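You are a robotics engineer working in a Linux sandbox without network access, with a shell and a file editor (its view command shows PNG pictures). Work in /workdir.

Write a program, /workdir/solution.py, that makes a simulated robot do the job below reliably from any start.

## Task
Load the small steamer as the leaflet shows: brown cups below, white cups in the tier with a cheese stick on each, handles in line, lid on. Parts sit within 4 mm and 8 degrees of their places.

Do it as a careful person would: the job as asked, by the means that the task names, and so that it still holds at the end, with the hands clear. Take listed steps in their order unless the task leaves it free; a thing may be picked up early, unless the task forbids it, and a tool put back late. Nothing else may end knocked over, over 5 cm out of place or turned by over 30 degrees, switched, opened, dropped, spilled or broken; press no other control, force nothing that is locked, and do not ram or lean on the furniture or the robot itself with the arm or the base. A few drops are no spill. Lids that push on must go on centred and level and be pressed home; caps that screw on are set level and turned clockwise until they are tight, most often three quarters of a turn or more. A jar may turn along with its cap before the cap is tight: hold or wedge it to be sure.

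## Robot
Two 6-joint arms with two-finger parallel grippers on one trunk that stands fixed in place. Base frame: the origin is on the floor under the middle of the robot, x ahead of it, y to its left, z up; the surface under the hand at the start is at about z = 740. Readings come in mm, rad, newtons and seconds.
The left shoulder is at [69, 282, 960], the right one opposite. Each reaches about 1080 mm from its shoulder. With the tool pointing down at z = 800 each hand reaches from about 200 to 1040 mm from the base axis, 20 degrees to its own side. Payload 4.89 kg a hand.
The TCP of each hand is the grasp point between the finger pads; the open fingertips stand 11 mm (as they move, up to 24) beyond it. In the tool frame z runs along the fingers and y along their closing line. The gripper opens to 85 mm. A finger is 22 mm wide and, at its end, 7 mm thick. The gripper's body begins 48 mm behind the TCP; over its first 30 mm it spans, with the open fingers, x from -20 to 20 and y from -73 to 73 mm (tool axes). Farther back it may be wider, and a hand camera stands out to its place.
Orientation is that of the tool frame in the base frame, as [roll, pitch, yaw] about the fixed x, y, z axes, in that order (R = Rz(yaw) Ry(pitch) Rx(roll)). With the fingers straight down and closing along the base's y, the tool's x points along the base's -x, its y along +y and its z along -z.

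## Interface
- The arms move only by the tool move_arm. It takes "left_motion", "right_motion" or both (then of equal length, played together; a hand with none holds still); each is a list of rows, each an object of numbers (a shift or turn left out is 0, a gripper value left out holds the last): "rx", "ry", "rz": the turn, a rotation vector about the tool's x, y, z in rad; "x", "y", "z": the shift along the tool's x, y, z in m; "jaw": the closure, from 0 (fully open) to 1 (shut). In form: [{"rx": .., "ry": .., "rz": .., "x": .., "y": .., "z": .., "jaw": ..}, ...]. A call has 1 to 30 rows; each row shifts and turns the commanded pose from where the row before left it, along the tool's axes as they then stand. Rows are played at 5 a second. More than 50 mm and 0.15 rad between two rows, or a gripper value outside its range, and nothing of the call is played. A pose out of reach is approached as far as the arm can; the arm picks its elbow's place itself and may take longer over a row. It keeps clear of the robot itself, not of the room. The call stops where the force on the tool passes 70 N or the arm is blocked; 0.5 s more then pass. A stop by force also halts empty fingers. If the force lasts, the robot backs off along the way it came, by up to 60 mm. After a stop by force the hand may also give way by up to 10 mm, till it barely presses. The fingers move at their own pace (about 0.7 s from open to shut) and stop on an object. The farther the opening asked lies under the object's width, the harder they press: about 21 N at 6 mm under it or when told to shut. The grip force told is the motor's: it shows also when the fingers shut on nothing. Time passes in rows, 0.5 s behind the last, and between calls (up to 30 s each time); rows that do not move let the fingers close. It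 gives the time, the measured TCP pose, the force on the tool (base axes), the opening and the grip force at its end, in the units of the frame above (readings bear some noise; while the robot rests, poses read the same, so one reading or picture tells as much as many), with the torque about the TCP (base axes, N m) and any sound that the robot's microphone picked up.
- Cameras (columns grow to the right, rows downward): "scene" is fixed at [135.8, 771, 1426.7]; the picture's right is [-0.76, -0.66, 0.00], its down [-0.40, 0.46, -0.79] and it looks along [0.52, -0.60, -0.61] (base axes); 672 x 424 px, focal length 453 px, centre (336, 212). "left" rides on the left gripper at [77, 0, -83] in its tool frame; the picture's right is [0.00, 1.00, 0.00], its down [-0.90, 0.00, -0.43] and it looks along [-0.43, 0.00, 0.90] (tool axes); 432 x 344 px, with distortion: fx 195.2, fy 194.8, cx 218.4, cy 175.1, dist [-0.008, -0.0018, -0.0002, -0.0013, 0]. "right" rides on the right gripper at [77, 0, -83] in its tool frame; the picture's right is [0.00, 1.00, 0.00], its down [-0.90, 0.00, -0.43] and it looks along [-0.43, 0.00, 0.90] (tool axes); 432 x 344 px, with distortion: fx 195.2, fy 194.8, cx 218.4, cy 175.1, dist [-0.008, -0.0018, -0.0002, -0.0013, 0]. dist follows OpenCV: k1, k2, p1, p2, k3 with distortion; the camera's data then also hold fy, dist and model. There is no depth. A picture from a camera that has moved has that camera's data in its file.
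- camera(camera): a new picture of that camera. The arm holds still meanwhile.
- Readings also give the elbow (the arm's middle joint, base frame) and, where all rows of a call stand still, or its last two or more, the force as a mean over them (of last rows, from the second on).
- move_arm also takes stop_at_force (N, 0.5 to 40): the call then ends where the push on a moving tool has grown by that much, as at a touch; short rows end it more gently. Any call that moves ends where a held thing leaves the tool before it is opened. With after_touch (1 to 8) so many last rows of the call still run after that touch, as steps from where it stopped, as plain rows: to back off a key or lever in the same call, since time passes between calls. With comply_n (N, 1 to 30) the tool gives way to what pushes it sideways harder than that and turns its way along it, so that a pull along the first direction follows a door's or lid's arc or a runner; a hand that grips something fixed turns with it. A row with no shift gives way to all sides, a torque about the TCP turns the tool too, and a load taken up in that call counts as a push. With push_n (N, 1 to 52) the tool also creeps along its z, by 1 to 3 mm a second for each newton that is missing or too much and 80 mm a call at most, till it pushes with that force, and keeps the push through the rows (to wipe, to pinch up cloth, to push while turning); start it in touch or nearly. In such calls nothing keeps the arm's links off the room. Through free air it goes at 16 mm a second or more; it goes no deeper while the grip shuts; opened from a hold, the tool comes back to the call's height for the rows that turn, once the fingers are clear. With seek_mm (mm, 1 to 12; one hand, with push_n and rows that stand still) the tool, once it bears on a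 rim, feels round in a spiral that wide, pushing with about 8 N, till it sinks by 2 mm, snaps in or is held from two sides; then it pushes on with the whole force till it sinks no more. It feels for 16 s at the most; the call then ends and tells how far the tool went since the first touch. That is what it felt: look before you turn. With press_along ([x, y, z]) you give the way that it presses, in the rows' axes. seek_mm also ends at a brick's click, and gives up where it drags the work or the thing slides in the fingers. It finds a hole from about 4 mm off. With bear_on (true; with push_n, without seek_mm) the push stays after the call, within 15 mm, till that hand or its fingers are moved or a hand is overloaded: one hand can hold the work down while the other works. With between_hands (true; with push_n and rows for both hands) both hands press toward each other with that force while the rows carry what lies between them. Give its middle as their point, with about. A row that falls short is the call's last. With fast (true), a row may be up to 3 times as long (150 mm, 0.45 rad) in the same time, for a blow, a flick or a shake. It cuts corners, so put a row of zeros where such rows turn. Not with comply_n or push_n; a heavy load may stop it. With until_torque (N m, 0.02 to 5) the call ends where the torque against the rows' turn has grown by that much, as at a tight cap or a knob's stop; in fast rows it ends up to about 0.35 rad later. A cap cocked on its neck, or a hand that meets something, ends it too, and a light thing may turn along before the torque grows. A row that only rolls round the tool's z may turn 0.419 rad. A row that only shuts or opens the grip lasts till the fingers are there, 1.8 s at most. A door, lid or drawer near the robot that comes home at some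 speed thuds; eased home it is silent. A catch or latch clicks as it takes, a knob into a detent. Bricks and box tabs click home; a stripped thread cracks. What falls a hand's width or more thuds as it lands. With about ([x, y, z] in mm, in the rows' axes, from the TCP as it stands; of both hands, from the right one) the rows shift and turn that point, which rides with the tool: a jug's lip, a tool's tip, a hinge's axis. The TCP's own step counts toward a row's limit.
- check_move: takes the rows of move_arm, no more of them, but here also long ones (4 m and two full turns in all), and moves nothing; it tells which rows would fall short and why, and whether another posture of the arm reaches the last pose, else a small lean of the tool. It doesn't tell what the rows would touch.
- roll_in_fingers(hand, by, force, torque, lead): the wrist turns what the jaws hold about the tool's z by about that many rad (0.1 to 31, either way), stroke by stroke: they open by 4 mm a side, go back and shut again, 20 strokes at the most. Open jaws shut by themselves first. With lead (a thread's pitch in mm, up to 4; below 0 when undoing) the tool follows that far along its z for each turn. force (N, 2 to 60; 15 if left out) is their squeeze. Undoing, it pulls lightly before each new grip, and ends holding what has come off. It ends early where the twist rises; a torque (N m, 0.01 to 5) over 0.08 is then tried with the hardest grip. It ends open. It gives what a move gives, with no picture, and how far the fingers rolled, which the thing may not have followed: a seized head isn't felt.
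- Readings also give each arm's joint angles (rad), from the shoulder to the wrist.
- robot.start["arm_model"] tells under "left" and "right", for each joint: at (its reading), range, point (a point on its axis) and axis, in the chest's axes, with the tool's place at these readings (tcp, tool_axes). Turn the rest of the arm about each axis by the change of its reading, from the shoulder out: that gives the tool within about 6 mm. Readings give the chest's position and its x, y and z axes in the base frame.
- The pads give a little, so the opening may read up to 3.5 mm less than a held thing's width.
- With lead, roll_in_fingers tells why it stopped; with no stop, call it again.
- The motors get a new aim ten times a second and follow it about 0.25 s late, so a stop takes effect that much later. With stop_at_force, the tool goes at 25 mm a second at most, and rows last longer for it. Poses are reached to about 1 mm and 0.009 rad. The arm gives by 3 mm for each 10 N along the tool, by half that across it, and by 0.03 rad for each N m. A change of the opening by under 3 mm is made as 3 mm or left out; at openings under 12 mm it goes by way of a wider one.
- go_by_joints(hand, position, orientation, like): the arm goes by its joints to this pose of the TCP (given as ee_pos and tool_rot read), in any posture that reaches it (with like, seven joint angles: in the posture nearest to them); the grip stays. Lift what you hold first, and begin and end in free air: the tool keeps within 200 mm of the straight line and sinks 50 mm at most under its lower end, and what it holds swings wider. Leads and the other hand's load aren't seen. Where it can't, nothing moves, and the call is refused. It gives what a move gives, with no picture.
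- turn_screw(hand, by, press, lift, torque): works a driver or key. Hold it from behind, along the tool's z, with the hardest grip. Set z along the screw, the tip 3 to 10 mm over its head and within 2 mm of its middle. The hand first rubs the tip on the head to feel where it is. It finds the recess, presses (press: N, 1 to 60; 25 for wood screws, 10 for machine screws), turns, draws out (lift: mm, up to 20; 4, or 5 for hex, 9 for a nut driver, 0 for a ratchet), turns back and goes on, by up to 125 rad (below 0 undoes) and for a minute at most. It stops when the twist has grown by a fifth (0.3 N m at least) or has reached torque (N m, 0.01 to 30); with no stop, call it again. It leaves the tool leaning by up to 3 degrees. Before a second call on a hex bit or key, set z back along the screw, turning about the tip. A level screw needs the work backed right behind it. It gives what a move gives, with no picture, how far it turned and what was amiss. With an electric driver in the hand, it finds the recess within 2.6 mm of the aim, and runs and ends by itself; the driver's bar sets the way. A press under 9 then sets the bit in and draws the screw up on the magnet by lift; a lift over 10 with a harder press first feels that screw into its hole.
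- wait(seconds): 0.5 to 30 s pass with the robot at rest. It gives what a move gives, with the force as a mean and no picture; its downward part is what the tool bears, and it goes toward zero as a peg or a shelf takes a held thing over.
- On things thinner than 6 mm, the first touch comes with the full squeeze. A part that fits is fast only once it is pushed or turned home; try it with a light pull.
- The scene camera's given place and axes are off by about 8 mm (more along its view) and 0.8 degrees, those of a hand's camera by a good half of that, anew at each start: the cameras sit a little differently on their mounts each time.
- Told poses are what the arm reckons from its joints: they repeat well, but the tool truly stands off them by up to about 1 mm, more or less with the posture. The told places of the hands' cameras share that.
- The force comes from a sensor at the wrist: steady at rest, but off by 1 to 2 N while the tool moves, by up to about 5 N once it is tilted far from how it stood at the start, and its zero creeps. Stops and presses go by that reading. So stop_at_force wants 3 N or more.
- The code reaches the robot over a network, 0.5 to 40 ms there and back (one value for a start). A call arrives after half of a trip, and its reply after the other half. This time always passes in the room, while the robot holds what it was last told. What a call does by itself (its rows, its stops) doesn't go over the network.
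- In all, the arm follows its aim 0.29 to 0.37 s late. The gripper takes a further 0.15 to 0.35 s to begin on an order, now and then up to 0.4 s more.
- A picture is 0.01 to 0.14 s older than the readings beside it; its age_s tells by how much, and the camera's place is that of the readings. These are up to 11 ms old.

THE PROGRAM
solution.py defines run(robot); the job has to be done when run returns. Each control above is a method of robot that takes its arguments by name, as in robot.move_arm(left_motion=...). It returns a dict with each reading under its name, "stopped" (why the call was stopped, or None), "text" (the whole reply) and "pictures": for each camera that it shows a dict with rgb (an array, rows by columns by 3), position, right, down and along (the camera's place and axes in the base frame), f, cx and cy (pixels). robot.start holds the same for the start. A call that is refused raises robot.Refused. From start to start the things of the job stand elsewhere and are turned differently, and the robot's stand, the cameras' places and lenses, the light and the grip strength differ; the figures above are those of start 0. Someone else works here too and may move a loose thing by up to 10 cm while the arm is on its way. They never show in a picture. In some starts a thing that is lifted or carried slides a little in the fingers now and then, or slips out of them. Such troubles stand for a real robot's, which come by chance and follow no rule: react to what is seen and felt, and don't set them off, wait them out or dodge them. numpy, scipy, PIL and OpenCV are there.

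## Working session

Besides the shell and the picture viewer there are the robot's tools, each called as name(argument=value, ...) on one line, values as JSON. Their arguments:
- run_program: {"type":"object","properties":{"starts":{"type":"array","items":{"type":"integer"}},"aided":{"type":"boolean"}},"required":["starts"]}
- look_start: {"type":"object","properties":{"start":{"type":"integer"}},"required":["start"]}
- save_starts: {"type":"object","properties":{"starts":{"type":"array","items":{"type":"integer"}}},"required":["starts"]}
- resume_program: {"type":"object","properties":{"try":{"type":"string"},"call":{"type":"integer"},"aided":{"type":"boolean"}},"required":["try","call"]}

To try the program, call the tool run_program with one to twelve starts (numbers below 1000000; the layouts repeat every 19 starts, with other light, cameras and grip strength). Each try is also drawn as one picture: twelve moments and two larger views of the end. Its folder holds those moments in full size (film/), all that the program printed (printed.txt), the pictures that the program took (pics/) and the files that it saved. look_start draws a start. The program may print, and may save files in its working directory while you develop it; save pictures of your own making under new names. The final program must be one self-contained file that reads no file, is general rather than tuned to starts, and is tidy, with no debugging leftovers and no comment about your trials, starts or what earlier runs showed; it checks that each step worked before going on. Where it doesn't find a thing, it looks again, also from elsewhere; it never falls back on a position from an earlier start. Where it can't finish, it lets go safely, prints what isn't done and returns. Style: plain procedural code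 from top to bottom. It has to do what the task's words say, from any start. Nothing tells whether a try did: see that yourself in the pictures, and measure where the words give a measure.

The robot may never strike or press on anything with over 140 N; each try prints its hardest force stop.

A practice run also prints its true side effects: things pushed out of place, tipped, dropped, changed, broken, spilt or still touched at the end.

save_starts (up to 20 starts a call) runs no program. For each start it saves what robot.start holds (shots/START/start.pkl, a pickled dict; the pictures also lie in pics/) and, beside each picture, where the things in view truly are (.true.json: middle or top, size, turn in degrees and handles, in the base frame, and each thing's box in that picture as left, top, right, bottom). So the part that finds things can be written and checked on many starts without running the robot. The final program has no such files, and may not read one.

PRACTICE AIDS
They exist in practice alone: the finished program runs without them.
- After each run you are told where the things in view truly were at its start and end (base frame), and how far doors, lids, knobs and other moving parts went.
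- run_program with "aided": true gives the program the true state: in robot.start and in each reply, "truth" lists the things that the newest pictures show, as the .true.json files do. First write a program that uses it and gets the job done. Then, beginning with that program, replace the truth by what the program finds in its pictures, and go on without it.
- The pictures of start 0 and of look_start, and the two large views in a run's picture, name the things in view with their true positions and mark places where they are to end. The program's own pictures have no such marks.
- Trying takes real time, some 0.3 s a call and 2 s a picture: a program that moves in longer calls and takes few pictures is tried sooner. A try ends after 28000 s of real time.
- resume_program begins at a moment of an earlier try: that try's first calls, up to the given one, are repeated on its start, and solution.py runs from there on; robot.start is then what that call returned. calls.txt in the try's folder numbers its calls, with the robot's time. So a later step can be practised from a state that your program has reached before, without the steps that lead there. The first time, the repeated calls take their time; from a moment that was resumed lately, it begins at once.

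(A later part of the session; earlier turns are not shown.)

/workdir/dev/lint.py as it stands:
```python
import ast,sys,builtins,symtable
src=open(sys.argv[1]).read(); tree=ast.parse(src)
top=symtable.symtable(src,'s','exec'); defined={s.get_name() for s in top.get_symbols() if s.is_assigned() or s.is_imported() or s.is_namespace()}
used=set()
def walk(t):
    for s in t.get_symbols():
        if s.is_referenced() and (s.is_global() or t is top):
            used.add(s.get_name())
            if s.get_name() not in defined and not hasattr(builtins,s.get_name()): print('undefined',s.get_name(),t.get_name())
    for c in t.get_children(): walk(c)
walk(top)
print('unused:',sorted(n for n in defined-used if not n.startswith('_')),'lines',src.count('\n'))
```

View /workdir/v.png

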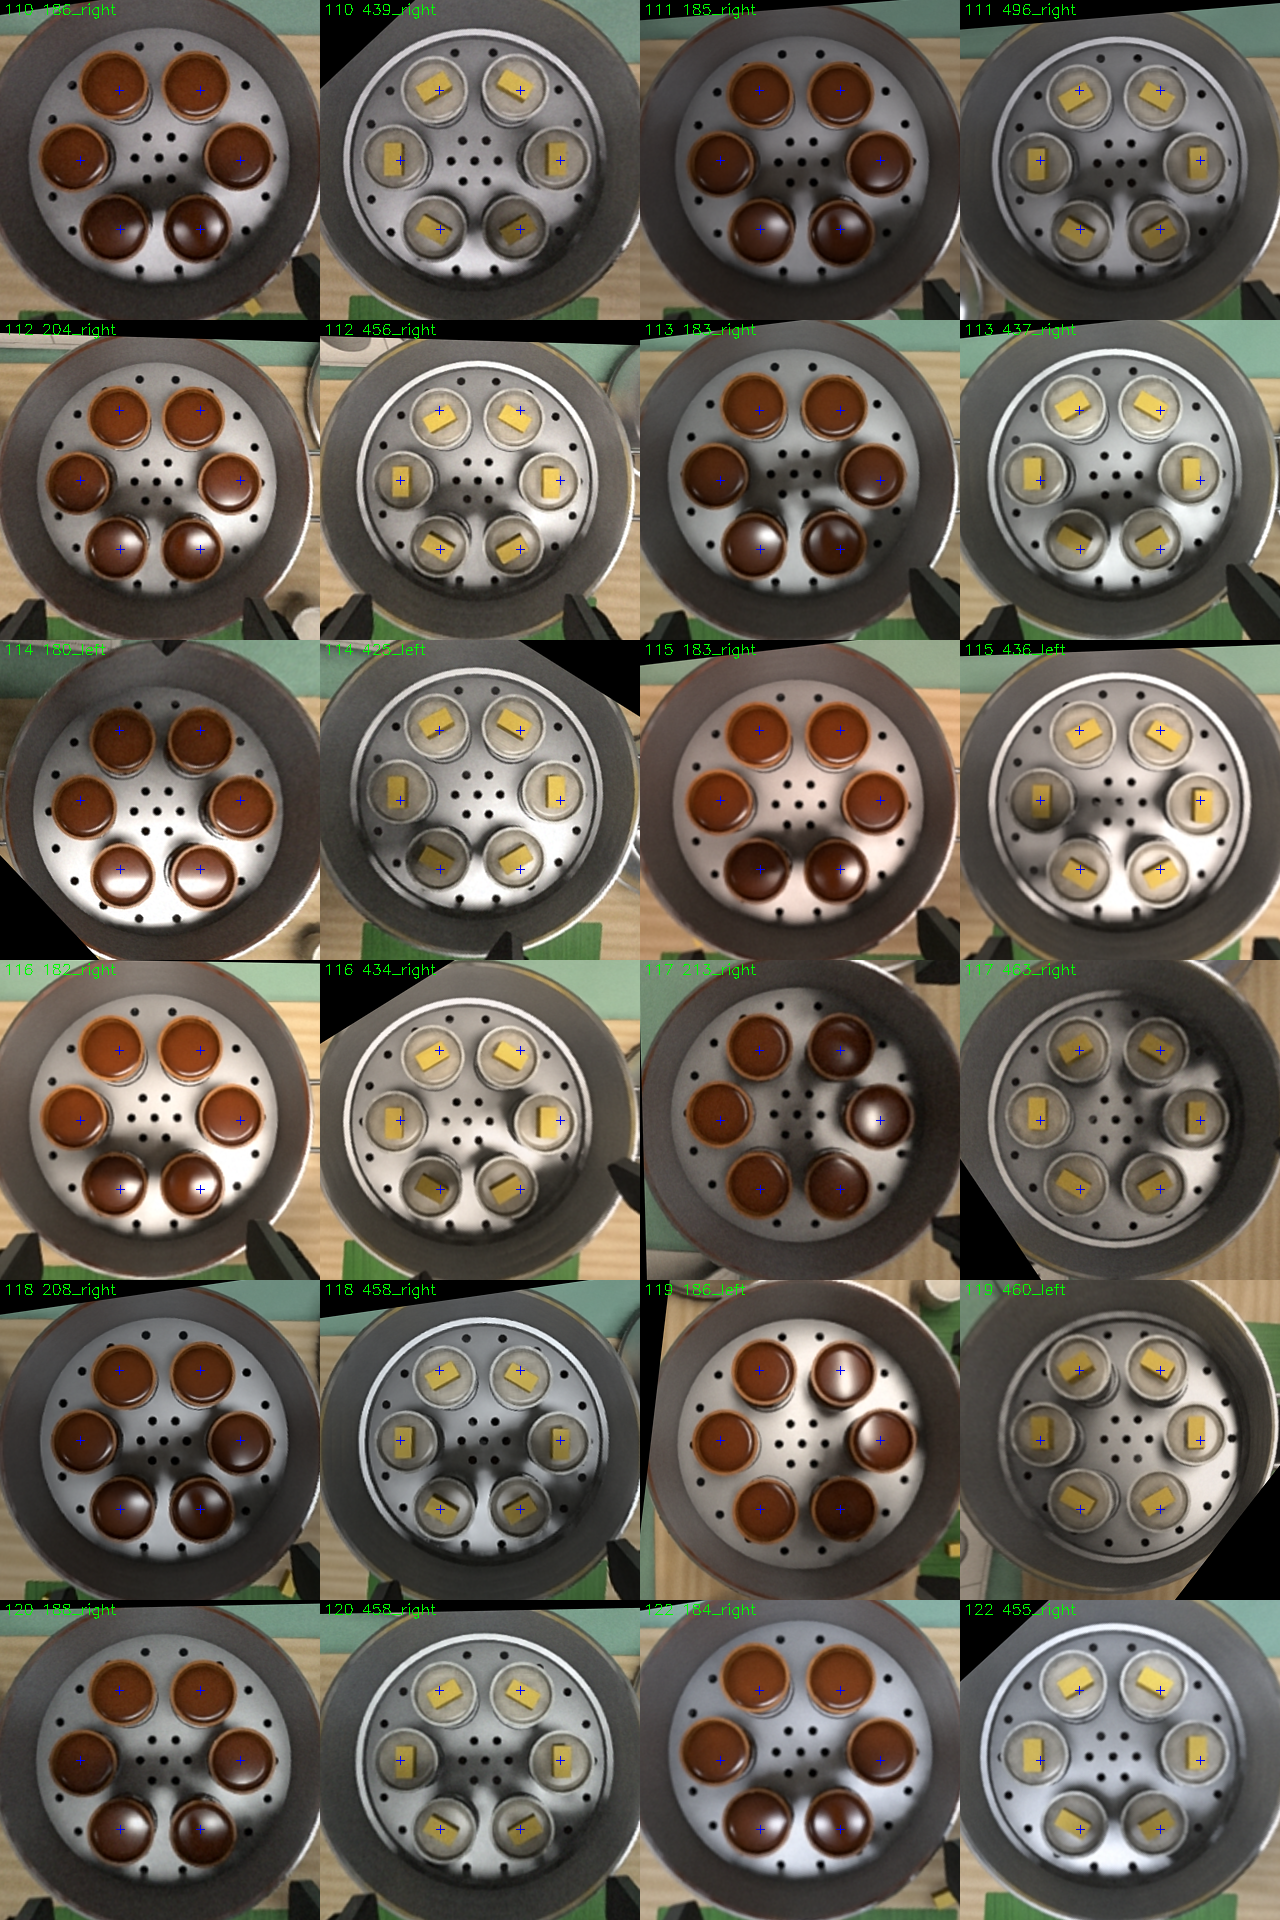

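```bash
cd /workdir && rm -f v.png && python3 - <<'EOF'
import glob, cv2, numpy as np
T=[]
for d in sorted(glob.glob('runs/035_*')+glob.glob('runs/038_*')):
    im=cv2.resize(cv2.imread(sorted(glob.glob(d+'/film/*.png'))[-1]),(384,240)); cv2.putText(im,d[-3:],(3,16),0,0.6,(0,255,0),2); T.append(im)
while len(T)%4: T.append(0*T[0])
cv2.imwrite('v.png',np.vstack([np.hstack(T[i:i+4]) for i in range(0,len(T),4)]))
EOF
cmp solution.py clean_035.py && cmp solution.py runs/038_start122/solution.py && echo "delivered file = tested file"; python3 dev/lint.py solution.py; grep -nE "open\(|pickle|truth|dbg|imwrite|sleep" solution.py; grep -nE "^\s*#" solution.py | grep -v -- "-----"; grep -H Trouble runs/035_*/printed.txt runs/038_*/printed.txt | cut -c1-120; grep -l Stopped runs/035_*/printed.txt runs/038_*/printed.txt
```

```text
delivered file = tested file
unused: ['run'] lines 1697
19:# The robot.
26:# The things.
44:# How high the hand waits over a thing, and the room between it and each open finger: ample, and least.
48:# Grips on a cup: how far the fingertips reach under its rim, how far off its middle, and how much worse that is.
51:# How far a held thing may be shifted along and turned about the tool's axes: as it is gripped, and after a slide.
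55:# The least edge strength and share of its colour that a small thing must show; and a cup on its side, where it is
56:# new and where it is known to lie.
1685:    # Until the board has been seen, it is taken to lie ahead on the table, only to keep the hands clear of it.
runs/035_start100/printed.txt:Trouble: the right hand did not get to [777. -63. 939.]: stopped in row 11 (right hand): t
runs/035_start100/printed.txt:Trouble: the stick is not where it was.
runs/035_start101/printed.txt:Trouble: the white cup did not go down into its place.
runs/035_start101/printed.txt:Trouble: the stick has slipped out.
runs/035_start101/printed.txt:Trouble: the stick is not where it was.
runs/035_start104/printed.txt:Trouble: the brown cup is not where it was.
runs/035_start104/printed.txt:Trouble: the brown cup has slipped out.
runs/035_start104/printed.txt:Trouble: the left hand did not get to [ 926.  136. 1002.]: stopped in row 2 (left hand): t
runs/035_start107/printed.txt:Trouble: the brown cup is not where it was.
runs/035_start108/printed.txt:Trouble: the white cup did not go down into its place.
runs/035_start109/printed.txt:Trouble: the brown cup was not gripped.
runs/038_start112/printed.txt:Trouble: the brown cup is not where it was.
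runs/038_start112/printed.txt:Trouble: the right hand has no way to [ 647. -477.  874.].
runs/038_start117/printed.txt:Trouble: the brown cup is not where it was.
runs/038_start118/printed.txt:Trouble: the brown cup is not where it was.
runs/038_start122/printed.txt:Trouble: the stick is not where it was.
```

View /workdir/v.png

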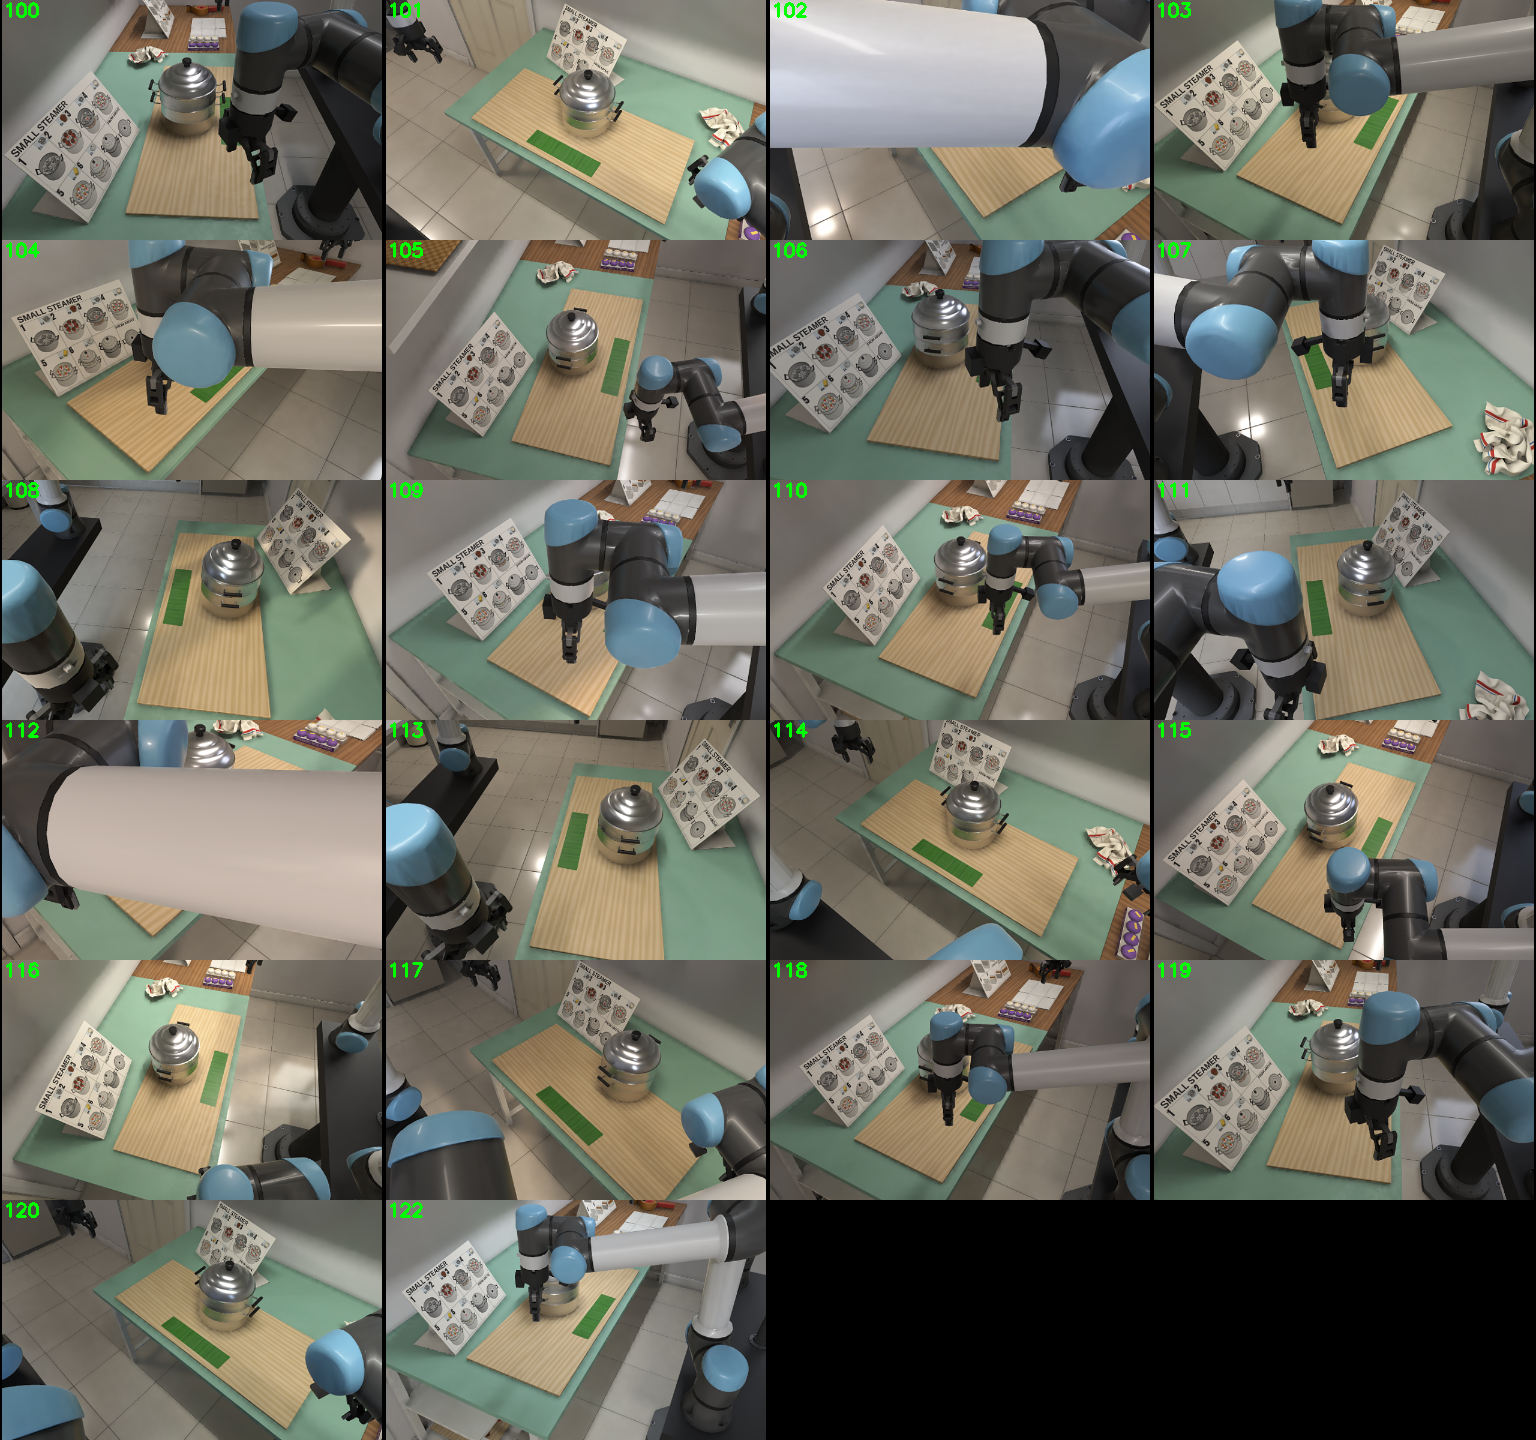

